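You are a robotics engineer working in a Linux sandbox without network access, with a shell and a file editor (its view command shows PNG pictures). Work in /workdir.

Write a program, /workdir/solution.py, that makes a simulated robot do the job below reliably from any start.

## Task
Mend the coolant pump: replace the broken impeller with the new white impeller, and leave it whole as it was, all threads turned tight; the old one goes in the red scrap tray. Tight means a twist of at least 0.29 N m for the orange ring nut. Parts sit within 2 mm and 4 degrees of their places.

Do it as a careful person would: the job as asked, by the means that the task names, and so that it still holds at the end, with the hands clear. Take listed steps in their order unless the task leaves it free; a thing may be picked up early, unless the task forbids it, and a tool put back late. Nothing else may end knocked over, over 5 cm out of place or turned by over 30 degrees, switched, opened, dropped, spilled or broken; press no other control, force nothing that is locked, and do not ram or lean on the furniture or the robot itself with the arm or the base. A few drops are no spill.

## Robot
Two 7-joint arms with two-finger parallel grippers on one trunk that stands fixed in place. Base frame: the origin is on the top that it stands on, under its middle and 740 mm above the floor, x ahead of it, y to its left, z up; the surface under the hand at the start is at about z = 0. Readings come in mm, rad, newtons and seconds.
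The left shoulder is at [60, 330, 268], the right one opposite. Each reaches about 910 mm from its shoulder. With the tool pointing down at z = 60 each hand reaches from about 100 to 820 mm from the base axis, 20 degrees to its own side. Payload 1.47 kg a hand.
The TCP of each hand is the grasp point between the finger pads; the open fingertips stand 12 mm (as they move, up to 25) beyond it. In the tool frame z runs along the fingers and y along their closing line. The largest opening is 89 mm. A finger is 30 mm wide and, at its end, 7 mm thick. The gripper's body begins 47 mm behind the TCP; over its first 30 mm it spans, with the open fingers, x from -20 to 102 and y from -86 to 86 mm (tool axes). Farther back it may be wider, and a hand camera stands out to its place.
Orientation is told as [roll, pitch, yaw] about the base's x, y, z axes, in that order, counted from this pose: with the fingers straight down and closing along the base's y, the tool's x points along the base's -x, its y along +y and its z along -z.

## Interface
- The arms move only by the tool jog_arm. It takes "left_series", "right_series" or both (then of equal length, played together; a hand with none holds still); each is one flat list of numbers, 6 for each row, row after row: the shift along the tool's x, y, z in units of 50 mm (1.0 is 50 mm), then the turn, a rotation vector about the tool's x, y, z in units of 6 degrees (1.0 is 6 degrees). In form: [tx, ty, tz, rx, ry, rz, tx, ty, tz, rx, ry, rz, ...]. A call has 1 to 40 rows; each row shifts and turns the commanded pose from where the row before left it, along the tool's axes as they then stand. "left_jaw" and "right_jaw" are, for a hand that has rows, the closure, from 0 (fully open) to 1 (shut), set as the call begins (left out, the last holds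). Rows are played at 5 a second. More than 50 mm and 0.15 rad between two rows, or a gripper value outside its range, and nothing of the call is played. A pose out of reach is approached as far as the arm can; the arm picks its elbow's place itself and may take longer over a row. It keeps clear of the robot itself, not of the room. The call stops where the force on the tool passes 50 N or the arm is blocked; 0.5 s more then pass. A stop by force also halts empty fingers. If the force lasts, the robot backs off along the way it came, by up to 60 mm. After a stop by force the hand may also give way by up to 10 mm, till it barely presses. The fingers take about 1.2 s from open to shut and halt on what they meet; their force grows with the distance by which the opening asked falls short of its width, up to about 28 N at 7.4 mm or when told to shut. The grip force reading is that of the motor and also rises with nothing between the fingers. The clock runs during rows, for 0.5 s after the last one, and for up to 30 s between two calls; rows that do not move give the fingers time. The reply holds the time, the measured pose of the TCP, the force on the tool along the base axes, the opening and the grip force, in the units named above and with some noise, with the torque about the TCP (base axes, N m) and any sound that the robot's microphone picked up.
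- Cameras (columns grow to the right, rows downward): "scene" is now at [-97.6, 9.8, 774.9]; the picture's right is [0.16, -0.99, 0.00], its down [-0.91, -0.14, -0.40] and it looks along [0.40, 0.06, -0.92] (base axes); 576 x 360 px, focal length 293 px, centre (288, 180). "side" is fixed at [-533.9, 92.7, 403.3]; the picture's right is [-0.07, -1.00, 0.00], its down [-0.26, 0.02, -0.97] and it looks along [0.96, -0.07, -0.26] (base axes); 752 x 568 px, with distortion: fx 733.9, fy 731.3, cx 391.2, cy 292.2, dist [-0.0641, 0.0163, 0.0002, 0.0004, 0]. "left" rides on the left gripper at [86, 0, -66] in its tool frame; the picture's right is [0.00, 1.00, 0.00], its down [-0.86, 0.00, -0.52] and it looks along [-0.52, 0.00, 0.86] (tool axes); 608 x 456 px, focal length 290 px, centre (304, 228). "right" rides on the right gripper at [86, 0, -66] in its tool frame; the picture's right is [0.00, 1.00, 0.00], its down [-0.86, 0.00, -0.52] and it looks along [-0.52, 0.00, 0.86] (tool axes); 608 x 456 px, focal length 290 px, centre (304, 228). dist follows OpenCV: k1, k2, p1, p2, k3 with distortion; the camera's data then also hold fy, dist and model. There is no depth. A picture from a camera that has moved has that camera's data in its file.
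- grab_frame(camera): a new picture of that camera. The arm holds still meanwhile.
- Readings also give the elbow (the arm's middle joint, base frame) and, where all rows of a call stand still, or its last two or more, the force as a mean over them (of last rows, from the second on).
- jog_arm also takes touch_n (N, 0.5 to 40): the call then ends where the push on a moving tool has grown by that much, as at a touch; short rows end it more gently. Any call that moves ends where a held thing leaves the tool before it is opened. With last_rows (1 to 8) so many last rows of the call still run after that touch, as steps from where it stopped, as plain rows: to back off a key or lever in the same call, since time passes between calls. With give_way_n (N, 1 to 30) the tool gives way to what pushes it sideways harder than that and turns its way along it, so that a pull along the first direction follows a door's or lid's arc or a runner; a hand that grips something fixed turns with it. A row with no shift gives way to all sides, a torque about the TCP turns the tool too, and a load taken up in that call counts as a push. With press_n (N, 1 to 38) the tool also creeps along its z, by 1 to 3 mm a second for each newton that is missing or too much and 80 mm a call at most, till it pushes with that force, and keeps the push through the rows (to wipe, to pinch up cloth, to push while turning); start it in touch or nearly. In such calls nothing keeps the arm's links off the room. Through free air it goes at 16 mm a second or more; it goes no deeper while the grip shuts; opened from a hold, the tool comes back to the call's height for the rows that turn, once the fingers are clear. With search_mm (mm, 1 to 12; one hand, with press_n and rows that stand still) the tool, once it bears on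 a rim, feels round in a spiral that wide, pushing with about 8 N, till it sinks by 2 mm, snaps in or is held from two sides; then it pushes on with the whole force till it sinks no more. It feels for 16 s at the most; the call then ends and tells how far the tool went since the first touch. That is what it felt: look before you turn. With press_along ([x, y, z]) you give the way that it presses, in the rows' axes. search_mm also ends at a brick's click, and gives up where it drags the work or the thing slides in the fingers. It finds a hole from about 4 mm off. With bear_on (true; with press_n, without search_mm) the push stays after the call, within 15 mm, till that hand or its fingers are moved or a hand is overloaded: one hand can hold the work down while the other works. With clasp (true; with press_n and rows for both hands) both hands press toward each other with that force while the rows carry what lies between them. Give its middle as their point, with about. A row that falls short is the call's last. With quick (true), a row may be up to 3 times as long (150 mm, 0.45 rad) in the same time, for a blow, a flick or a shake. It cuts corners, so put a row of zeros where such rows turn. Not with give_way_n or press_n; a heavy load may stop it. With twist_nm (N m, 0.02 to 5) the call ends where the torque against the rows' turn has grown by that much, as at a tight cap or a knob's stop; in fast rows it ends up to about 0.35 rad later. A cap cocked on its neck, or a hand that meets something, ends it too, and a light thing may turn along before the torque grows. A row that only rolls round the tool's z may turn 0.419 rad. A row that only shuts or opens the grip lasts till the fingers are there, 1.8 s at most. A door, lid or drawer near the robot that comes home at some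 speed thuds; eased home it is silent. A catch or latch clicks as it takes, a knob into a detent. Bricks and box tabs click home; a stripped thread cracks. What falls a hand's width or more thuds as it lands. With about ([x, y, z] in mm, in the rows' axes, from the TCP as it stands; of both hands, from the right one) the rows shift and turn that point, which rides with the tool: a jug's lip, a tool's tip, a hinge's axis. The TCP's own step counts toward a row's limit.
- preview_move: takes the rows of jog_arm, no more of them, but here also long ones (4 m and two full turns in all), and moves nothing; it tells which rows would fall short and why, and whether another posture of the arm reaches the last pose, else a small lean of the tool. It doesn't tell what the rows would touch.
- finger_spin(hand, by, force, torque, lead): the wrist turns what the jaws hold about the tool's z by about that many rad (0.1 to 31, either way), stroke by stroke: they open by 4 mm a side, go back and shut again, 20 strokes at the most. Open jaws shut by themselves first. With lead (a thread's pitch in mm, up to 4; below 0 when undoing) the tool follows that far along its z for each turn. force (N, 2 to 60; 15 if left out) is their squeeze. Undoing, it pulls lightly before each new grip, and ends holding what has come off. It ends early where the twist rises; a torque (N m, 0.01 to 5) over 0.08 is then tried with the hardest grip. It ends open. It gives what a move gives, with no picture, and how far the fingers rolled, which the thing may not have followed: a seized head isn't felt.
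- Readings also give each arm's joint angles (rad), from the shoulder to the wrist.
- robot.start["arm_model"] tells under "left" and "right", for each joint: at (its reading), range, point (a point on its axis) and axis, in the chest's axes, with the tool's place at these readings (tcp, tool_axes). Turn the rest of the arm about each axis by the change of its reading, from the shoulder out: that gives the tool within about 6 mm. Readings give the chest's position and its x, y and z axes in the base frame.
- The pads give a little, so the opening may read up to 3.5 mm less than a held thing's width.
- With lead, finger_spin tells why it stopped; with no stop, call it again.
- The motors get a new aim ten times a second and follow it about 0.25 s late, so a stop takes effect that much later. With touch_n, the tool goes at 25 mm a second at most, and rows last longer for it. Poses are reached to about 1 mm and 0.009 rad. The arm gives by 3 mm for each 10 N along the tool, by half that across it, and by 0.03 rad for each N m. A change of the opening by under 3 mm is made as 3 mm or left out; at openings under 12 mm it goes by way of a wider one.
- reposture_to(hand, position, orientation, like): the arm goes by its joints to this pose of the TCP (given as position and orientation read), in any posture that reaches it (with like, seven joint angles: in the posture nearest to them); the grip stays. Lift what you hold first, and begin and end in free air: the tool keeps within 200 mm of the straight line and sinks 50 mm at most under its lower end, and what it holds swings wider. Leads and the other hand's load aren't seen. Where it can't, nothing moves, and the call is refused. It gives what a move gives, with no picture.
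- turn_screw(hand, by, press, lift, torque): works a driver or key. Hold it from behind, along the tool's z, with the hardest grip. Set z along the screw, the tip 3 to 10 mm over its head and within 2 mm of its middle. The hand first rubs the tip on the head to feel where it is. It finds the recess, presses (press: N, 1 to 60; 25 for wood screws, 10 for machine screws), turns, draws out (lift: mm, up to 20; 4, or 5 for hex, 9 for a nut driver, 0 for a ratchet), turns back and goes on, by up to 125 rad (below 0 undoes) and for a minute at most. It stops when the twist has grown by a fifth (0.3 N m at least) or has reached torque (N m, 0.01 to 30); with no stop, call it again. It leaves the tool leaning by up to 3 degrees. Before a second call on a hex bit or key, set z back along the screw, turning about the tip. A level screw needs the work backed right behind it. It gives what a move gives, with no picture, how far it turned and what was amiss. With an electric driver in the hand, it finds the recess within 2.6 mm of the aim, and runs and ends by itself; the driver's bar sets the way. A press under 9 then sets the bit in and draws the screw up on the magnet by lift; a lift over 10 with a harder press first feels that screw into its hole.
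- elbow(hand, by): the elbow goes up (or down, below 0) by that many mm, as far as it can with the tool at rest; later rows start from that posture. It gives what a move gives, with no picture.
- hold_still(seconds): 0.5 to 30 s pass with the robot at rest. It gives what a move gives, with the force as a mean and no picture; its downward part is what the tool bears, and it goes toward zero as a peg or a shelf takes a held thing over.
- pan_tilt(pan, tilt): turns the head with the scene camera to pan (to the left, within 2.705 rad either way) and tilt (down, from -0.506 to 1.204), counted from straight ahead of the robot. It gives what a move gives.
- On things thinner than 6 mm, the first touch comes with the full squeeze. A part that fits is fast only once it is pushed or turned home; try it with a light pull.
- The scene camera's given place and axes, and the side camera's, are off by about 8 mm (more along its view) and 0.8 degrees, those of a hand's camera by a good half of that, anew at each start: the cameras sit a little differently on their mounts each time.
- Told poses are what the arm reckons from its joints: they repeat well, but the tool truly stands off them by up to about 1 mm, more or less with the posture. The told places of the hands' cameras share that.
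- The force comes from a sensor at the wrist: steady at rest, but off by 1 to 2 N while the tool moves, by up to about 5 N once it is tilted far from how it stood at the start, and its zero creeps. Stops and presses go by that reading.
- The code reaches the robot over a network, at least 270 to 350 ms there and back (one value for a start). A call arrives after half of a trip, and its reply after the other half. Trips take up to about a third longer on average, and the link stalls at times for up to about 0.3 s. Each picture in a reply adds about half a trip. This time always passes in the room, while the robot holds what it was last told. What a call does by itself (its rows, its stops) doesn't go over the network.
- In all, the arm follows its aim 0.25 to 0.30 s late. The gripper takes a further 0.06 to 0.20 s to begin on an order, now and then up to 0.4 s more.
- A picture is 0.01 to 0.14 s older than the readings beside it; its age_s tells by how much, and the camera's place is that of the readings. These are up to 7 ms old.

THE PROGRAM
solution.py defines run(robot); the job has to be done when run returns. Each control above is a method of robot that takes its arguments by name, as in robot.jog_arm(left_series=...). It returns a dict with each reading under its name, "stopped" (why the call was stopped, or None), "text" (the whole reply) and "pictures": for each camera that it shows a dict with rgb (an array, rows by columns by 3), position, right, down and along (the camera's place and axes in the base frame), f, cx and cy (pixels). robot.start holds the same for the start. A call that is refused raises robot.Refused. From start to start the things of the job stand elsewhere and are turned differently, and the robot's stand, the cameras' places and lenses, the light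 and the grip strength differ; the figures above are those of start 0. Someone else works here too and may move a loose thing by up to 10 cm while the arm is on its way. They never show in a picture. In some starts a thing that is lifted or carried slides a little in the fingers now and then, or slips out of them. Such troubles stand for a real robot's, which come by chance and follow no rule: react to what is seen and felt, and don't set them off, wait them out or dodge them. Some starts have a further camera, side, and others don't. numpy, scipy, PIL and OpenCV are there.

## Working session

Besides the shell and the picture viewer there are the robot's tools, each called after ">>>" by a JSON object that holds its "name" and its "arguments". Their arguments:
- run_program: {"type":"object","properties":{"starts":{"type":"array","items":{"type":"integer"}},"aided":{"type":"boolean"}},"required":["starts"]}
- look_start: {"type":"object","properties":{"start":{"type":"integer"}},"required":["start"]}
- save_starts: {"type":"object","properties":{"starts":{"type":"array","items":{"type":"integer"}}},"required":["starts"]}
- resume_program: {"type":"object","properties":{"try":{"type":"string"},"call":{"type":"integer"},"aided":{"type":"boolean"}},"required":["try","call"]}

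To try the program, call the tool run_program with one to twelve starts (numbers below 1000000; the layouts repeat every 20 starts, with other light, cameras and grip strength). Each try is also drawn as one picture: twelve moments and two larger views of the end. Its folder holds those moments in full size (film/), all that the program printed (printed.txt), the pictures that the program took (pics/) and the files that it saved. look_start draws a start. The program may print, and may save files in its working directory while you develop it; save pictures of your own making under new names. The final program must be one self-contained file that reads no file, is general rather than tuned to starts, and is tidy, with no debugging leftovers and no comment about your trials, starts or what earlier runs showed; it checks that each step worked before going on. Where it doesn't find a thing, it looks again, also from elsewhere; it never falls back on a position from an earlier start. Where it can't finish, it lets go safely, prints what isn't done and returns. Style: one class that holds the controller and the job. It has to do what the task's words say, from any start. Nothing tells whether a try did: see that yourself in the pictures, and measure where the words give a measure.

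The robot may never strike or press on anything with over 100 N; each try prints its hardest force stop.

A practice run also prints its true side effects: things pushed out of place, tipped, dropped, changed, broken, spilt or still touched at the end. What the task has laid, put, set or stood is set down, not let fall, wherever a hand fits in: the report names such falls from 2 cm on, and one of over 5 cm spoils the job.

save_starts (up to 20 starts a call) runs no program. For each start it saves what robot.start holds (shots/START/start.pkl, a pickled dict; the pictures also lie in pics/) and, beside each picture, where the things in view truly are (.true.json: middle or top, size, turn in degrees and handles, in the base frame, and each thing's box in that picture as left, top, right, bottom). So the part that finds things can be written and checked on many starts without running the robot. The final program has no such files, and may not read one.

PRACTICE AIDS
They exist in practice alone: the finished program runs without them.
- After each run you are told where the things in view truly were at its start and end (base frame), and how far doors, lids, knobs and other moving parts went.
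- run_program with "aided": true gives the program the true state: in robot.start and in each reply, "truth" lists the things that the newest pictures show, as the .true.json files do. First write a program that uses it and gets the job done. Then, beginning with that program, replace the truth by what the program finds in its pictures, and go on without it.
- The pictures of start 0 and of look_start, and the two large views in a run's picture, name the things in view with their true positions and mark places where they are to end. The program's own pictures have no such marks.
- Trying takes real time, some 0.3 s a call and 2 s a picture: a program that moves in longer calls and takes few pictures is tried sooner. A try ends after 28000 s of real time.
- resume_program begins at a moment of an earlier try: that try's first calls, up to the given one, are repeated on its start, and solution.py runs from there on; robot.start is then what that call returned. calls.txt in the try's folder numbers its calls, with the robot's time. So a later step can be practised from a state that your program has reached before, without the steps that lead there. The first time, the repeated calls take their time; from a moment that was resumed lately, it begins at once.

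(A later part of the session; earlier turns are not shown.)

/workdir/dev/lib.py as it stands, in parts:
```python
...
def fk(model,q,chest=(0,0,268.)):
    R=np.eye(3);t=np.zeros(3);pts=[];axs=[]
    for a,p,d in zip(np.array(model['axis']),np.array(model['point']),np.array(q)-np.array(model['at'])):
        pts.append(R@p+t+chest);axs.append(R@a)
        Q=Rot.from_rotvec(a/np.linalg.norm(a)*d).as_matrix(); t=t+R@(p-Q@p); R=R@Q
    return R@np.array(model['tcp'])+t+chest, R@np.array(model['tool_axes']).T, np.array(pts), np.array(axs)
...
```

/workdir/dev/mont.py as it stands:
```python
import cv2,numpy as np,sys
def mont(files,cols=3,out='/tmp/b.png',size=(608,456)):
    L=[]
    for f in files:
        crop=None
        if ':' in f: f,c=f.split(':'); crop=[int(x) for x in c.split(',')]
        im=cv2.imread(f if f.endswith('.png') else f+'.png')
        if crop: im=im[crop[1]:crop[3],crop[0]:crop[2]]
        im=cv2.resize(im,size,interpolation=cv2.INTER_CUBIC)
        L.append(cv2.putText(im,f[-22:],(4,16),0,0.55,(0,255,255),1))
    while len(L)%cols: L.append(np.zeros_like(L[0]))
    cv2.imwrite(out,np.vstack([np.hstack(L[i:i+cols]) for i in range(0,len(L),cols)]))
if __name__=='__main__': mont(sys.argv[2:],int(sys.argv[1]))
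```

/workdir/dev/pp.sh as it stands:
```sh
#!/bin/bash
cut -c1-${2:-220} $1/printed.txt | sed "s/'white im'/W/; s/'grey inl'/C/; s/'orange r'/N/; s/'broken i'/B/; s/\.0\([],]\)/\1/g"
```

>>> {"name": "resume_program", "arguments": {"try": "runs/009_start0", "call": 176, "aided": true}}

```text
start 0: the program ran to its end; ended at 522 s after 92 calls; force stops 0; side effects: cp nut is still touched; picture: runs/010_start0/film.png
truly, at the start (base frame, mm): white impeller middle [103.0, -179.0, 27.0], turned -156.0 degrees; grey inlet cover middle [226.0, 57.0, 135.0], turned -135.0 degrees; orange ring nut middle [226.0, 57.0, 120.0], turned -135.0 degrees; red scrap tray top [382.0, 212.0, 4.0], turned -135.0 degrees; leaflet middle [591.0, 56.0, 133.0], turned -139.0 degrees; red scrap tray middle [382.0, 212.0, 15.0], turned -135.0 degrees
truly, at the end (base frame, mm): grey inlet cover middle [227.0, 56.0, 135.0], turned -136.0 degrees; orange ring nut middle [226.0, 57.0, 120.0], turned -137.0 degrees; broken impeller middle [382.0, 212.0, 31.0], turned -139.0 degrees; red scrap tray top [382.0, 212.0, 4.0], turned -135.0 degrees; red scrap tray middle [382.0, 212.0, 15.0], turned -135.0 degrees; leaflet middle [591.0, 56.0, 133.0], turned -139.0 degrees
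, [226.0, 57.0, 120.0], -147.0, 0), ('broken i', [382.0, 212.0, 31.0], -139.0, 0)]
turn -0.03 t 455.9 p [225.4, 56.0, 133.2] o [-0.002, -0.005, 3.076] F [-0.2, -0.4, 0.3] T [-0.38, 0.06, -0.14] w 57.0 27.7 q [1.923, -0.574, -0.902, 2.672, -0.552, 0.934, 1.395] stop None []
   Tz [-0.09, 0.55, 0.46, 0.37] 0.32
turn -0.03 t 462.5 p [225.6, 56.0, 132.9] o [-0.002, -0.007, 3.096] F [-2.0, -0.4, 0.2] T [-0.65, 0.15, -0.3] w 57.0 28.1 q [1.918, -0.569, -0.899, 2.67, -0.546, 0.93, 1.41] stop None []
   Tz [-0.32, -0.23, 0.27, 0.39] 0.03
turn -0.03 t 469.1 p [225.4, 56.0, 132.8] o [-0.002, -0.005, 3.117] F [1.2, -3.8, 0.0] T [0.15, -0.12, -0.5] w 56.7 27.6 q [1.913, -0.565, -0.894, 2.672, -0.543, 0.929, 1.429] stop None []
   Tz [-0.04, 0.37, -0.33, 0.32] 0.08
turn -0.03 t 476.5 p [225.4, 55.9, 132.6] o [0.0, 0.0, -3.138] F [0.7, -3.2, -0.3] T [0.73, 0.07, -0.06] w 56.7 27.9 q [1.902, -0.562, -0.88, 2.677, -0.543, 0.922, 1.457] stop None []
   Tz [0.09, -0.32, 0.21, -0.38] -0.1
turn -0.03 t 483.2 p [225.3, 56.0, 133.7] o [-0.002, -0.002, -3.121] F [-1.0, -4.2, 0.1] T [0.48, 0.05, -0.46] w 57.0 27.9 q [1.899, -0.56, -0.876, 2.674, -0.534, 0.925, 1.47] stop None []
   Tz [-0.06, 0.12, -0.03, 0.08] 0.03
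turn -0.03 t 489.8 p [225.6, 56.0, 133.8] o [-0.004, -0.002, -3.089] F [0.3, -1.7, 0.2] T [0.74, 0.2, -0.17] w 57.0 27.7 q [1.892, -0.553, -0.869, 2.674, -0.527, 0.923, 1.494] stop None []
   Tz [-0.26, -0.38, -0.22, 0.0] -0.22
turn -0.03 t 496.8 p [225.5, 56.0, 134.0] o [-0.003, -0.002, -3.063] F [-1.9, 4.5, 2.7] T [-0.47, -0.08, -0.21] w 57.0 28.1 q [1.885, -0.55, -0.862, 2.672, -0.522, 0.923, 1.517] stop None []
   Tz [-0.01, -0.15, 0.09, -0.24] -0.08
turn -0.03 t 503.4 p [225.4, 56.0, 133.7] o [-0.002, 0.0, -3.038] F [2.0, -3.2, -1.2] T [-0.21, -0.21, -0.35] w 57.0 28.1 q [1.878, -0.548, -0.855, 2.676, -0.518, 0.918, 1.539] stop None []
   Tz [0.07, -0.08, 0.2, -0.14] 0.01
turn -0.03 t 510.1 p [225.4, 56.0, 133.8] o [-0.001, 0.0, -3.011] F [-0.2, 2.0, 0.1] T [0.27, 0.21, 0.15] w 56.7 27.9 q [1.871, -0.545, -0.848, 2.676, -0.513, 0.916, 1.562] stop None []
   Tz [0.17, -0.09, 0.14, -0.01] 0.05
turn -0.03 t 516.7 p [225.3, 55.9, 133.9] o [-0.002, 0.0, -2.983] F [-2.1, 4.0, 1.6] T [-0.61, -0.12, -0.15] w 56.7 28.0 q [1.864, -0.541, -0.843, 2.676, -0.506, 0.915, 1.585] stop None []
   Tz [-0.16, 0.21, 0.23, -0.06] 0.06
   TRUTH [('grey inl', [227.0, 56.0, 135.0], -136.0, 0), ('orange r', [226.0, 57.0, 120.0], -137.0, 0), ('broken i', [382.0, 212.0, 31.0], -139.0, 0)]
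```

```bash
cd /workdir; dev/pp.sh runs/010_start0 300| grep -v "^ *\[.stopped" | sed 's/(W.*(N/(N/; s/, (B.*//; s/q \[.*\] stop/stop/'
```

```text
turn 0.60 t 390.1 p [226, 56.3, 133.5] o [0, -0.002, -2.954] F [4, -3, 0] T [0.15, -0.06, 0] w 58.1 27.5 stop None []
   Tz [0.06, -0.01, -0.03, 0.05, 0.04, -0.03] 0.01
finger_spin t 411.9 p [225.6, 56.2, 133.6] o [-0.002, -0.002, 3.14] F [0.1, 0.1, 0] T [-0.02, 0.01, 0.02] w 72.4 0.0 stop the twist at the wrist rose to the torque asked for []
      ['fingers rolled: 0.698', 'strokes: 2', 'stopped: the twist at the wrist rose to the torque asked for']
.003, 0.143, 0.695, -0.007, 1.604, -1.998]
right_elbow: [96.8, -291.1, 561]
chest position: [0, 0.1, 267.9]
chest axes: [[1, 0, 0], [0, 1, 0], [0, 0, 1]]
head pan, tilt: [0.002, 1.148]
fingers rolled: 0.698
strokes: 2
stopped: the twist at the wrist rose to the torque asked for
   TRUTH [(C, [227, 56, 135], -136, 0), (N, [226, 57, 120], -144, 0)
jaw 0.60 t 414.0 p [225.6, 56.3, 133.6] o [-0.002, -0.002, -3.14] F [-1.4, 3.8, 3] T [-0.35, 0.15, 0.32] w 57.0 28.5 stop None []
turn 0.01 t 415.5 p [225.5, 56.2, 133.3] o [-0.004, -0.002, 3.136] F [-2, 3.9, 2.9] T [-0.49, 0.1, 0.59] w 57.0 27.6 stop None []
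   Tz [0.01, 0.55, -0.17, 0.15] 0.14
turn 0.01 t 422.1 p [225.3, 55.9, 132.8] o [-0.002, -0.004, 3.126] F [-1.9, 4.3, 1.4] T [-0.57, 0.18, 0.66] w 57.0 27.8 stop None []
   Tz [0.18, 0.35, 0.32, 0.56] 0.35
turn 0.01 t 428.8 p [225.4, 56, 132.8] o [-0.004, -0.005, 3.112] F [-2.9, 0, 0.1] T [-0.45, 0.07, 0.18] w 57.0 28.1 stop None []
   Tz [0.06, 0, 0, 0.38] 0.11
turn 0.01 t 435.4 p [225.6, 55.9, 133] o [-0.003, -0.004, 3.096] F [-1.7, 1.8, 2.3] T [0.33, -0.06, 0.66] w 57.0 28.1 stop None []
   Tz [0.47, 0.6, 0.24, 0.24] 0.39
turn 0.01 t 442.0 p [225.6, 56, 132.9] o [-0.002, -0.003, 3.084] F [-0.2, -2.9, 0.3] T [0.22, -0.17, 0.27] w 57.0 28.5 stop None []
   Tz [0.6, 0.62, 0.55, 0.62] 0.6
turn 0.01 t 448.8 p [225.5, 56, 132.8] o [-0.002, -0.003, 3.065] F [0, -2.4, 0.3] T [0.49, -0.13, 0.41] w 57.7 28.0 stop None []
   Tz [0.27, 0.01, 0.09, 0.27] 0.16
   TRUTH [(C, [227, 56, 135], -136, 0), (N, [226, 57, 120], -147, 0)
turn -0.03 t 455.9 p [225.4, 56, 133.2] o [-0.002, -0.005, 3.076] F [-0.2, -0.4, 0.3] T [-0.38, 0.06, -0.14] w 57.0 27.7 stop None []
   Tz [-0.09, 0.55, 0.46, 0.37] 0.32
turn -0.03 t 462.5 p [225.6, 56, 132.9] o [-0.002, -0.007, 3.096] F [-2, -0.4, 0.2] T [-0.65, 0.15, -0.3] w 57.0 28.1 stop None []
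   Tz [-0.32, -0.23, 0.27, 0.39] 0.03
turn -0.03 t 469.1 p [225.4, 56, 132.8] o [-0.002, -0.005, 3.117] F [1.2, -3.8, 0] T [0.15, -0.12, -0.5] w 56.7 27.6 stop None []
   Tz [-0.04, 0.37, -0.33, 0.32] 0.08
turn -0.03 t 476.5 p [225.4, 55.9, 132.6] o [0, 0, -3.138] F [0.7, -3.2, -0.3] T [0.73, 0.07, -0.06] w 56.7 27.9 stop None []
   Tz [0.09, -0.32, 0.21, -0.38] -0.1
turn -0.03 t 483.2 p [225.3, 56, 133.7] o [-0.002, -0.002, -3.121] F [-1, -4.2, 0.1] T [0.48, 0.05, -0.46] w 57.0 27.9 stop None []
   Tz [-0.06, 0.12, -0.03, 0.08] 0.03
turn -0.03 t 489.8 p [225.6, 56, 133.8] o [-0.004, -0.002, -3.089] F [0.3, -1.7, 0.2] T [0.74, 0.2, -0.17] w 57.0 27.7 stop None []
   Tz [-0.26, -0.38, -0.22, 0] -0.22
turn -0.03 t 496.8 p [225.5, 56, 134] o [-0.003, -0.002, -3.063] F [-1.9, 4.5, 2.7] T [-0.47, -0.08, -0.21] w 57.0 28.1 stop None []
   Tz [-0.01, -0.15, 0.09, -0.24] -0.08
turn -0.03 t 503.4 p [225.4, 56, 133.7] o [-0.002, 0, -3.038] F [2, -3.2, -1.2] T [-0.21, -0.21, -0.35] w 57.0 28.1 stop None []
   Tz [0.07, -0.08, 0.2, -0.14] 0.01
turn -0.03 t 510.1 p [225.4, 56, 133.8] o [-0.001, 0, -3.011] F [-0.2, 2, 0.1] T [0.27, 0.21, 0.15] w 56.7 27.9 stop None []
   Tz [0.17, -0.09, 0.14, -0.01] 0.05
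turn -0.03 t 516.7 p [225.3, 55.9, 133.9] o [-0.002, 0, -2.983] F [-2.1, 4, 1.6] T [-0.61, -0.12, -0.15] w 56.7 28.0 stop None []
   Tz [-0.16, 0.21, 0.23, -0.06] 0.06
   TRUTH [(C, [227, 56, 135], -136, 0), (N, [226, 57, 120], -137, 0)
```

```bash
cd /workdir; cat > /tmp/t.py <<'EOF'
import sys; sys.path.insert(0,'/workdir/dev')
from lib import *
def proj(c,P):
    d=P-c['position']; z=d@c['along']; x=d@c['right']/z;y=d@c['down']/z
    k=c.get('dist',[0,0]); r2=x*x+y*y; g=1+k[0]*r2+k[1]*r2*r2
    return np.stack([c['cx']+c['f']*x*g,c['cy']+c.get('fy',c['f'])*y*g],-1)
ims=[]
for i,cam in ((9,'side'),(5,'side'),(8,'scene'),(16,'side')):
    s=pickle.load(open(f'shots/{i}/start.pkl','rb')); c=s['pictures'][cam]; im=c['rgb'][:,:,::-1].copy()
    for h in('left','right'):
        q=s[h+'_joint angles']; print(i,h,q)
        p,R,pts,ax=fk(s['arm_model'][h],q)
        P=np.vstack([pts[0]*[1,1,0],pts,p]); uv=proj(c,P).astype(np.int32)
        cv2.polylines(im,[uv],False,(0,0,255),1)
        for j,col in((1,(0,200,0)),(3,(255,0,0)),(5,(255,0,255))):
            for t in(-100,-50,50,100):
                u=proj(c,pts[j]+t*ax[j]).astype(int); cv2.circle(im,tuple(int(x) for x in u),3,col,-1 if t>0 else 1)
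    ims.append(cv2.resize(im,(752,568)))
cv2.imwrite('/tmp/a.png',np.vstack([np.hstack(ims[:2]),np.hstack(ims[2:])]))
EOF
python3 /tmp/t.py
```

```text
9 left [1.319, -0.614, -0.737, 2.077, -0.4, 1.55, -2.45]
9 right [1.129, -0.593, -0.813, 1.997, -0.415, 1.574, -2.733]
5 left [0.677, 0.012, 0.122, 1.56, -0.002, 1.571, -2.344]
5 right [-1.635, -0.264, 0.321, 1.862, 0.082, 1.529, 1.813]
8 left [0.953, -0.443, -0.312, 2.039, -0.133, 1.525, -2.466]
8 right [0.866, -0.871, -0.497, 2.251, -0.375, 1.689, -2.66]
16 left [-0.965, -0.346, 0.517, 1.81, 0.168, 1.634, 2.679]
16 right [0.466, 0.113, 0.208, 1.541, -0.023, 1.491, -2.466]
```

View /tmp/a.png

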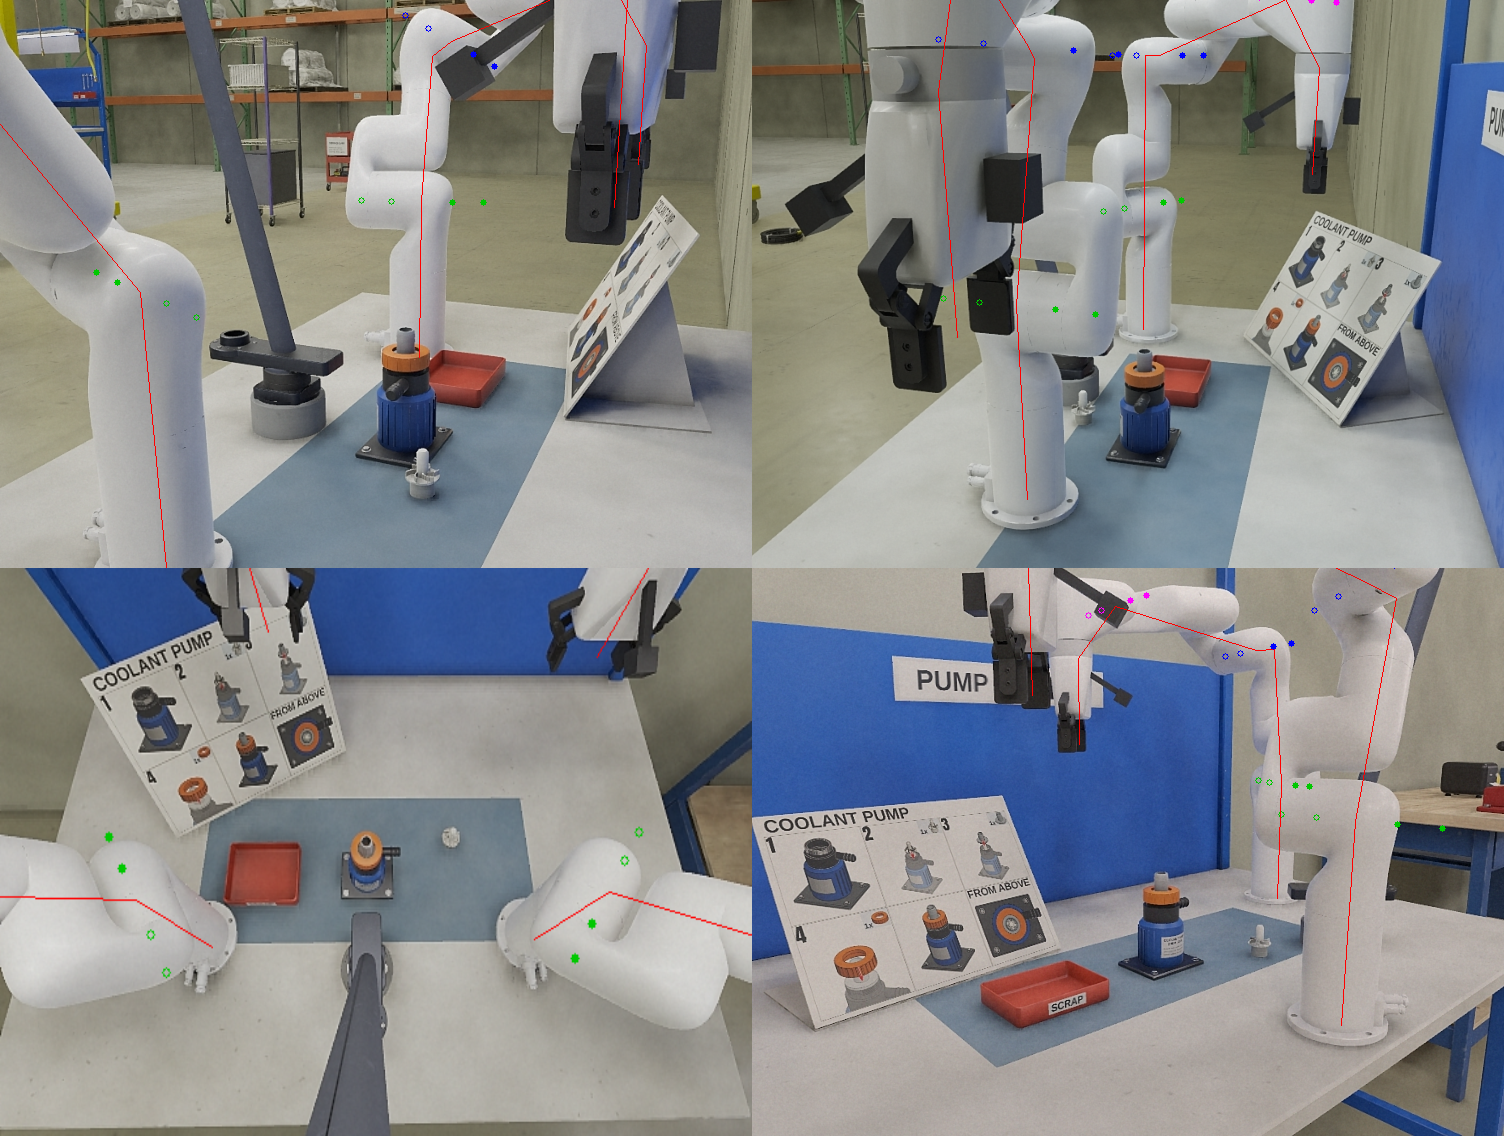

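```bash
cd /workdir/runs; python3 /workdir/dev/mont.py 3 008_start0/g3:230,180,430,330 008_start0/g0:230,130,390,250 005_start0/w1:290,145,430,250 004_start0/c2:190,205,430,385 003_start0/p1:180,220,460,430 005_start0/h1:180,10,460,220 008_start0/g7:240,170,400,290 004_start0/c0:240,160,400,280 008_start0/g4s:320,260,440,380
```

```text
(no output)
```

View /tmp/b.png

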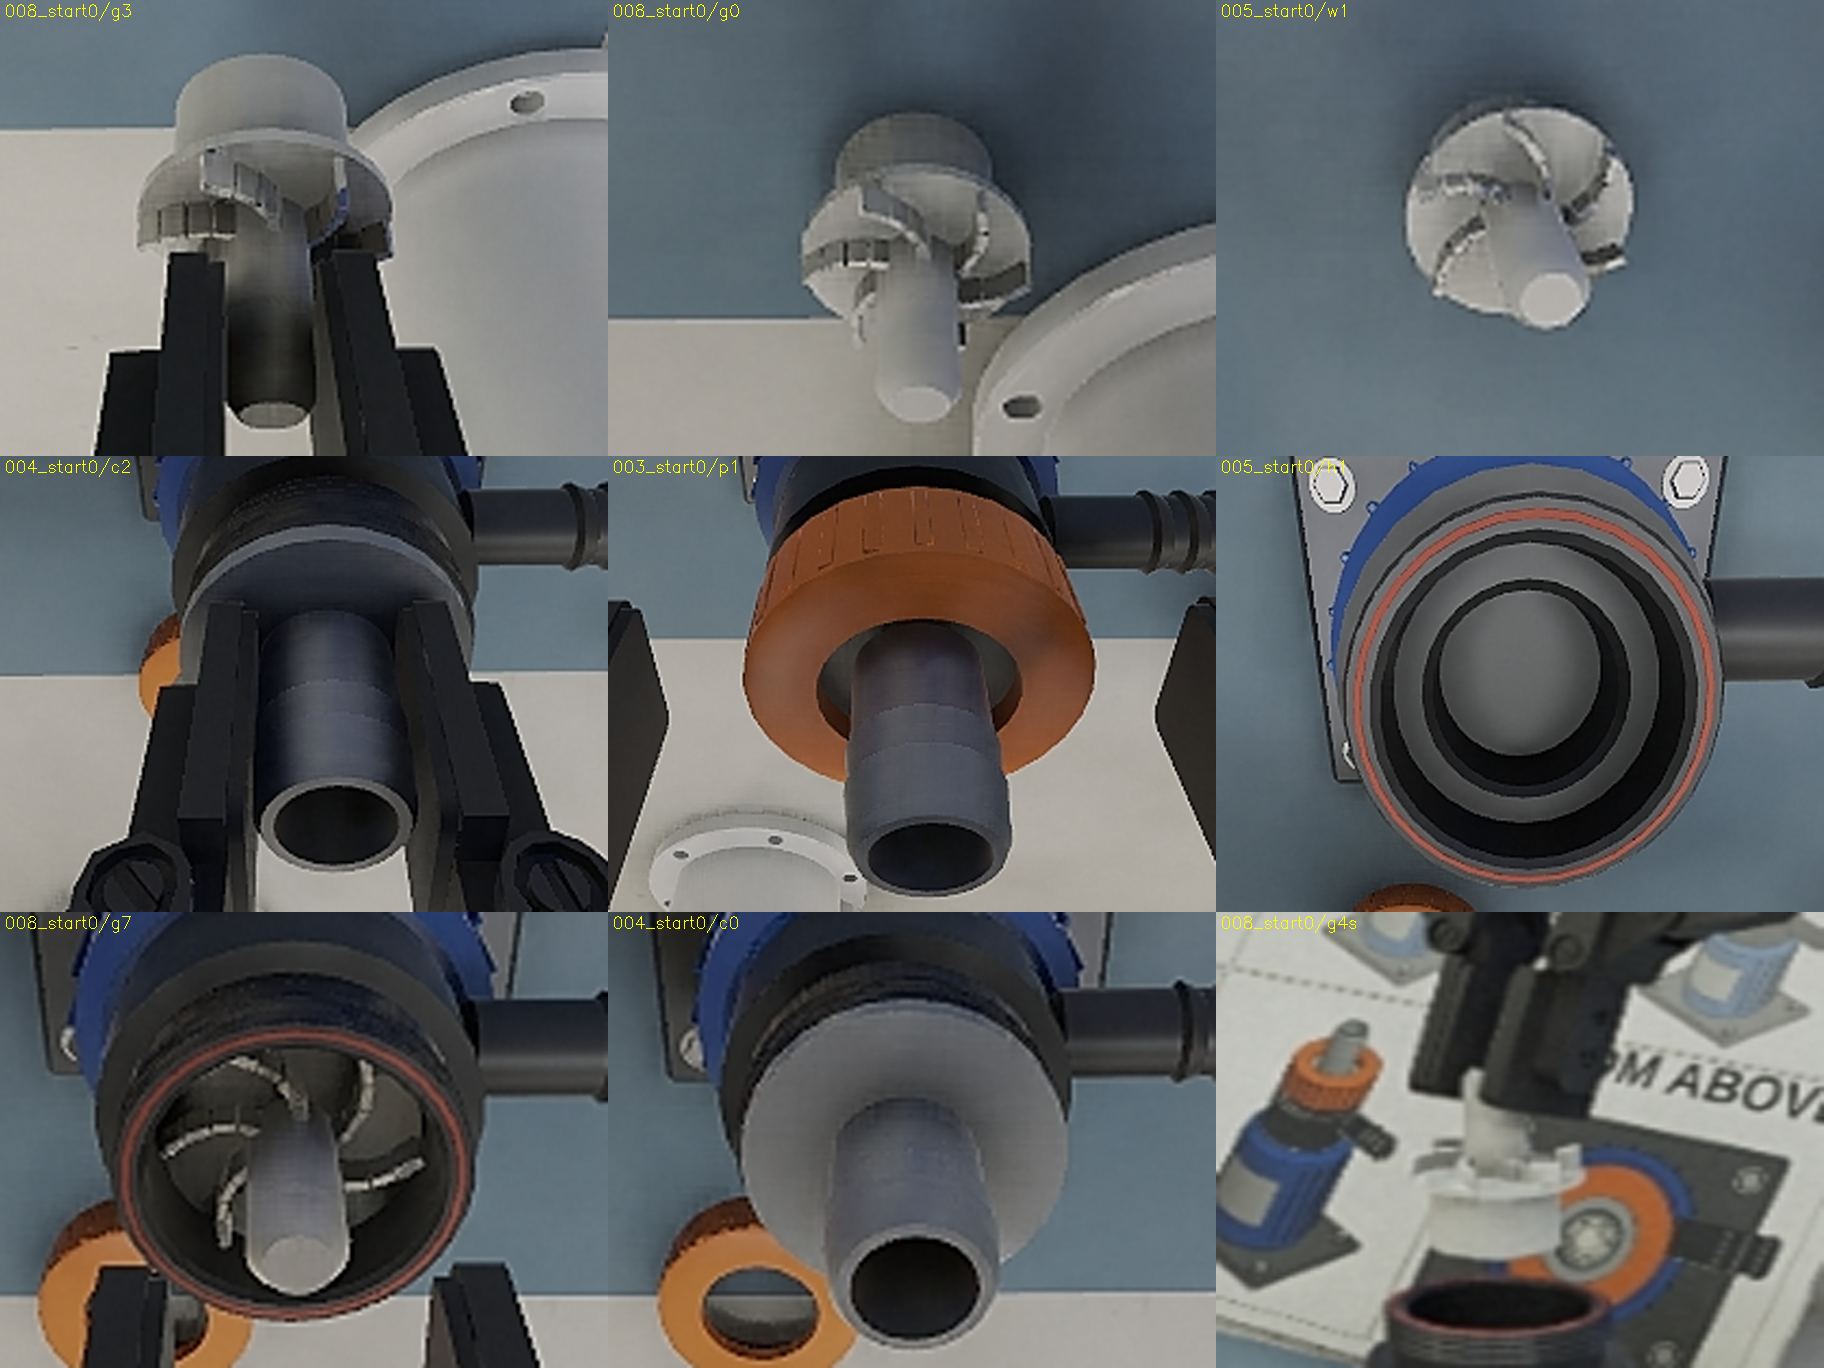

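```bash
cd /workdir; ls; ls dev runs; cat dev/lib.py; cat dev/mont.py dev/pp.sh; nproc
```

```text
dev
pics
runs
shots
solution.py
start0
dev:
e1.py
e2.py
e3.py
e4.py
e5.py
e6.py
e7.py
e8.py
e9.py
lib.py
model0.py
mont.py
pp.sh

runs:
002_start0
003_start0
004_start0
005_start0
006_start0
007_start0
008_start0
009_start0
010_start0
import numpy as np, cv2, pickle
from scipy.spatial.transform import Rotation as Rot
R0=np.diag([-1.,1.,-1.])
def rot(yaw,pitch=0,roll=0): return Rot.from_euler('xyz',[roll,pitch,yaw],degrees=True).as_matrix()@R0
class B:
    def __init__(s,robot):
        s.r=robot; s.last=robot.start; s.n=0
    def pose(s,h):
        return np.array(s.last[h+'_position']),Rot.from_euler('xyz',s.last[h+'_orientation']).as_matrix()@R0
    def show(s,h,tag=''):
        l=s.last
        print(tag,'t',l['time'],'p',l[h+'_position'],'o',l[h+'_orientation'],'F',l[h+'_contact_force'],'T',l[h+'_torque'],'w',l[h+'_grip_width'],l[h+'_grip_force'],'q',l[h+'_joint angles'],'stop',l['stopped'],list(l.get('pictures',{})))
        ex=[x for x in l['text'].split('\n') if not x.startswith(('time','left_','right_','chest','head','left joints','right joints'))]
        if ex: print('     ',ex)
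    def rows(s,p,R,p1,R1,step=30,ang=0.12,turn=None):
        rv=Rot.from_matrix(R1@R.T).as_rotvec()
        n=int(max(1,np.ceil(np.linalg.norm(p1-p)/step),np.ceil(np.linalg.norm(rv)/ang)))
        out=[];Rc=R
        for i in range(n):
            out+=list(Rc.T@((p1-p)/n)/50)+list(Rc.T@(rv/n)/np.radians(6))
            Rc=Rot.from_rotvec(rv/n).as_matrix()@Rc
        return [float(x) for x in out]
    def go(s,h,p1,R1=None,step=30,ang=0.12,jaw=None,hold=0,tag='go',**kw):
        p,R=s.pose(h); p1=np.array(p1,float)
        if R1 is None: R1=R
        rows=s.rows(p,R,p1,R1,step,ang)+[0.]*6*hold
        while rows:
            a={h+'_series':rows[:240]}; rows=rows[240:]
            if jaw is not None: a[h+'_jaw']=jaw
            s.last=s.r.jog_arm(**a,**kw); 
            if s.last['stopped']: break
        s.show(h,tag)
        return s.last
    def jaw(s,h,j,n=1):
        s.last=s.r.jog_arm(**{h+'_series':[0.]*6*n,h+'_jaw':j}); s.show(h,'jaw %.2f'%j)
    def call(s,name,h,**kw):
        s.last=getattr(s.r,name)(**kw); s.show(h,name)
    def pic(s,c,name):
        r=s.r.grab_frame(camera=c); p=r['pictures'][c]
        cv2.imwrite(name+'.png',p['rgb'][:,:,::-1])
        pickle.dump(r,open(name+'.pkl','wb'))
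        return p
    def truth(s,name,r=None):
        t=(r or s.r.start)['truth']
        t=t['things'] if isinstance(t,dict) else t
        return [o for o in t if o['name']==name and 'centre' in o][0]
    def T(s,name,c='side'):
        r=s.r.grab_frame(camera=c); cv2.imwrite(name+'.png',r['pictures'][c]['rgb'][:,:,::-1]); pickle.dump(r,open(name+'.pkl','wb'))
        print('   TRUTH',[(o['name'][:8],o['centre'],o['yaw'],o['tilt']) for o in r['truth'] if 'centre' in o and o['name'][:3] not in('lea','red')])
def fk(model,q,chest=(0,0,268.)):
    R=np.eye(3);t=np.zeros(3);pts=[];axs=[]
    for a,p,d in zip(np.array(model['axis']),np.array(model['point']),np.array(q)-np.array(model['at'])):
        pts.append(R@p+t+chest);axs.append(R@a)
        Q=Rot.from_rotvec(a/np.linalg.norm(a)*d).as_matrix(); t=t+R@(p-Q@p); R=R@Q
    return R@np.array(model['tcp'])+t+chest, R@np.array(model['tool_axes']).T, np.array(pts), np.array(axs)
def orient(R): return [float(x) for x in Rot.from_matrix(R@R0).as_euler('xyz')]
def tilt(yaw,t): return rot(yaw)@Rot.from_euler('y',t,degrees=True).as_matrix()
import cv2,numpy as np,sys
def mont(files,cols=3,out='/tmp/b.png',size=(608,456)):
    L=[]
    for f in files:
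        crop=None
        if ':' in f: f,c=f.split(':'); crop=[int(x) for x in c.split(',')]
        im=cv2.imread(f if f.endswith('.png') else f+'.png')
        if crop: im=im[crop[1]:crop[3],crop[0]:crop[2]]
        im=cv2.resize(im,size,interpolation=cv2.INTER_CUBIC)
        L.append(cv2.putText(im,f[-22:],(4,16),0,0.55,(0,255,255),1))
    while len(L)%cols: L.append(np.zeros_like(L[0]))
    cv2.imwrite(out,np.vstack([np.hstack(L[i:i+cols]) for i in range(0,len(L),cols)]))
if __name__=='__main__': mont(sys.argv[2:],int(sys.argv[1]))
#!/bin/bash
cut -c1-${2:-220} $1/printed.txt | sed "s/'white im'/W/; s/'grey inl'/C/; s/'orange r'/N/; s/'broken i'/B/; s/\.0\([],]\)/\1/g"
2
```

```bash
cd /workdir; cat dev/e9.py | head -120; ls runs/008_start0 runs/008_start0/pics | head -80; ls shots/0 shots/0/pics; cat shots/0/pics/*scene*.true.json | head -80
```

```text
def run(robot):
    b=B(robot); h='left'
    def turn(a,dz=0,step=0.3,hold=2,**kw):
        n=int(np.ceil(abs(a)/step))
        b.last=robot.jog_arm(left_series=[0,0,dz/n/50,0,0,a/n/np.radians(6)]*n+[0]*6*hold,**kw); b.show(h,'turn %.2f'%a)
        return b.last['stopped']
    def mean(n=6):
        T=[robot.hold_still(seconds=0.5)[h+'_torque'][2] for i in range(n)]; print('   Tz',T,np.mean(T).round(2))
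    turn(0.6)
    mean()
    b.call('finger_spin',h,hand=h,by=2.0,lead=2,force=28,torque=0.45); print(b.last['text'][-300:])
    b.T('a')
    b.jaw(h,0.6)
    for k in range(6):
        turn(0.015); mean(4)
    b.T('a')
    for k in range(10):
        turn(-0.025); mean(4)
    b.T('a')
runs/008_start0:
c0.pkl
c0.png
c1.pkl
c1.png
c2.pkl
c2.png
c3.pkl
c3.png
calls.txt
film
film.png
g0.pkl
g0.png
g1.pkl
g1.png
g2.pkl
g2.png
g2s.pkl
g2s.png
g3.pkl
g3.png
g4.pkl
g4.png
g4s.pkl
g4s.png
g5.pkl
g5.png
g6.pkl
g6.png
g7.pkl
g7.png
n0.pkl
n0.png
n1.pkl
n1.png
n2.pkl
n2.png
n3.pkl
n3.png
n3s.pkl
n3s.png
pics
printed.txt
solution.py

runs/008_start0/pics:
131_left.json
131_left.png
134_left.json
134_left.png
136_left.json
136_left.png
138_left.json
138_left.png
139_side.json
139_side.png
142_left.json
142_left.png
145_left.json
145_left.png
146_side.json
146_side.png
149_left.json
149_left.png
151_left.json
151_left.png
154_left.json
154_left.png
157_left.json
157_left.png
163_left.json
163_left.png
165_left.json
165_left.png
168_left.json
168_left.png
172_left.json
172_left.png
175_left.json
shots/0:
pics
start.pkl

shots/0/pics:
000_left.json
000_left.png
000_left.true.json
000_right.json
000_right.png
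000_right.true.json
000_scene.json
000_scene.png
000_scene.true.json
000_side.json
000_side.png
000_side.true.json
{"time_s": 0.0, "things": [{"name": "white impeller", "centre": [103.0, -179.0, 27.0], "size": [38.0, 38.0, 53.0], "yaw": -156.0, "tilt": 0, "foot_top_z": [0.0, 53.0], "box": [367, 229, 383, 244]}, {"name": "grey inlet cover", "centre": [226.0, 57.0, 135.0], "size": [49.0, 49.0, 41.0], "yaw": -135.0, "tilt": 0, "foot_top_z": [114.0, 155.0], "box": [287, 155, 300, 169]}, {"name": "orange ring nut", "centre": [226.0, 57.0, 120.0], "size": [58.0, 58.0, 18.0], "yaw": -135.0, "tilt": 0, "foot_top_z": [111.0, 129.0], "box": [282, 153, 305, 177]}, {"name": "red scrap tray", "top": [382.0, 212.0, 4.0], "size": [140.0, 100.0], "yaw": -135.0}, {"name": "leaflet", "centre": [591.0, 56.0, 133.0], "size": [420.0, 193.0, 265.0], "yaw": -139.0, "tilt": 0, "foot_top_z": [0.0, 265.0], "box": [255, 0, 386, 144]}, {"name": "red scrap tray", "centre": [382.0, 212.0, 15.0], "size": [150.0, 110.0, 30.0], "yaw": -135.0, "tilt": 0, "foot_top_z": [0.0, 30.0], "box": [224, 102, 279, 156]}]}
```

```bash
cd /workdir; python3 dev/mont.py 4 $(for i in 0 1 2 3 4 5 6 7 8 9 10 11; do echo shots/$i/pics/000_scene.png; done); python3 -c "
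import cv2;im=cv2.imread('/tmp/b.png');print(im.shape)"; cp /tmp/b.png /tmp/a.png; python3 dev/mont.py 4 runs/003_start0/p0 runs/003_start0/p1 runs/003_start0/p2 runs/003_start0/p3 runs/004_start0/n0 runs/004_start0/c0 runs/004_start0/c2 runs/005_start0/c4 runs/005_start0/i0 runs/005_start0/i3 runs/005_start0/h0 runs/008_start0/g3
```

```text
(1368, 2432, 3)
```

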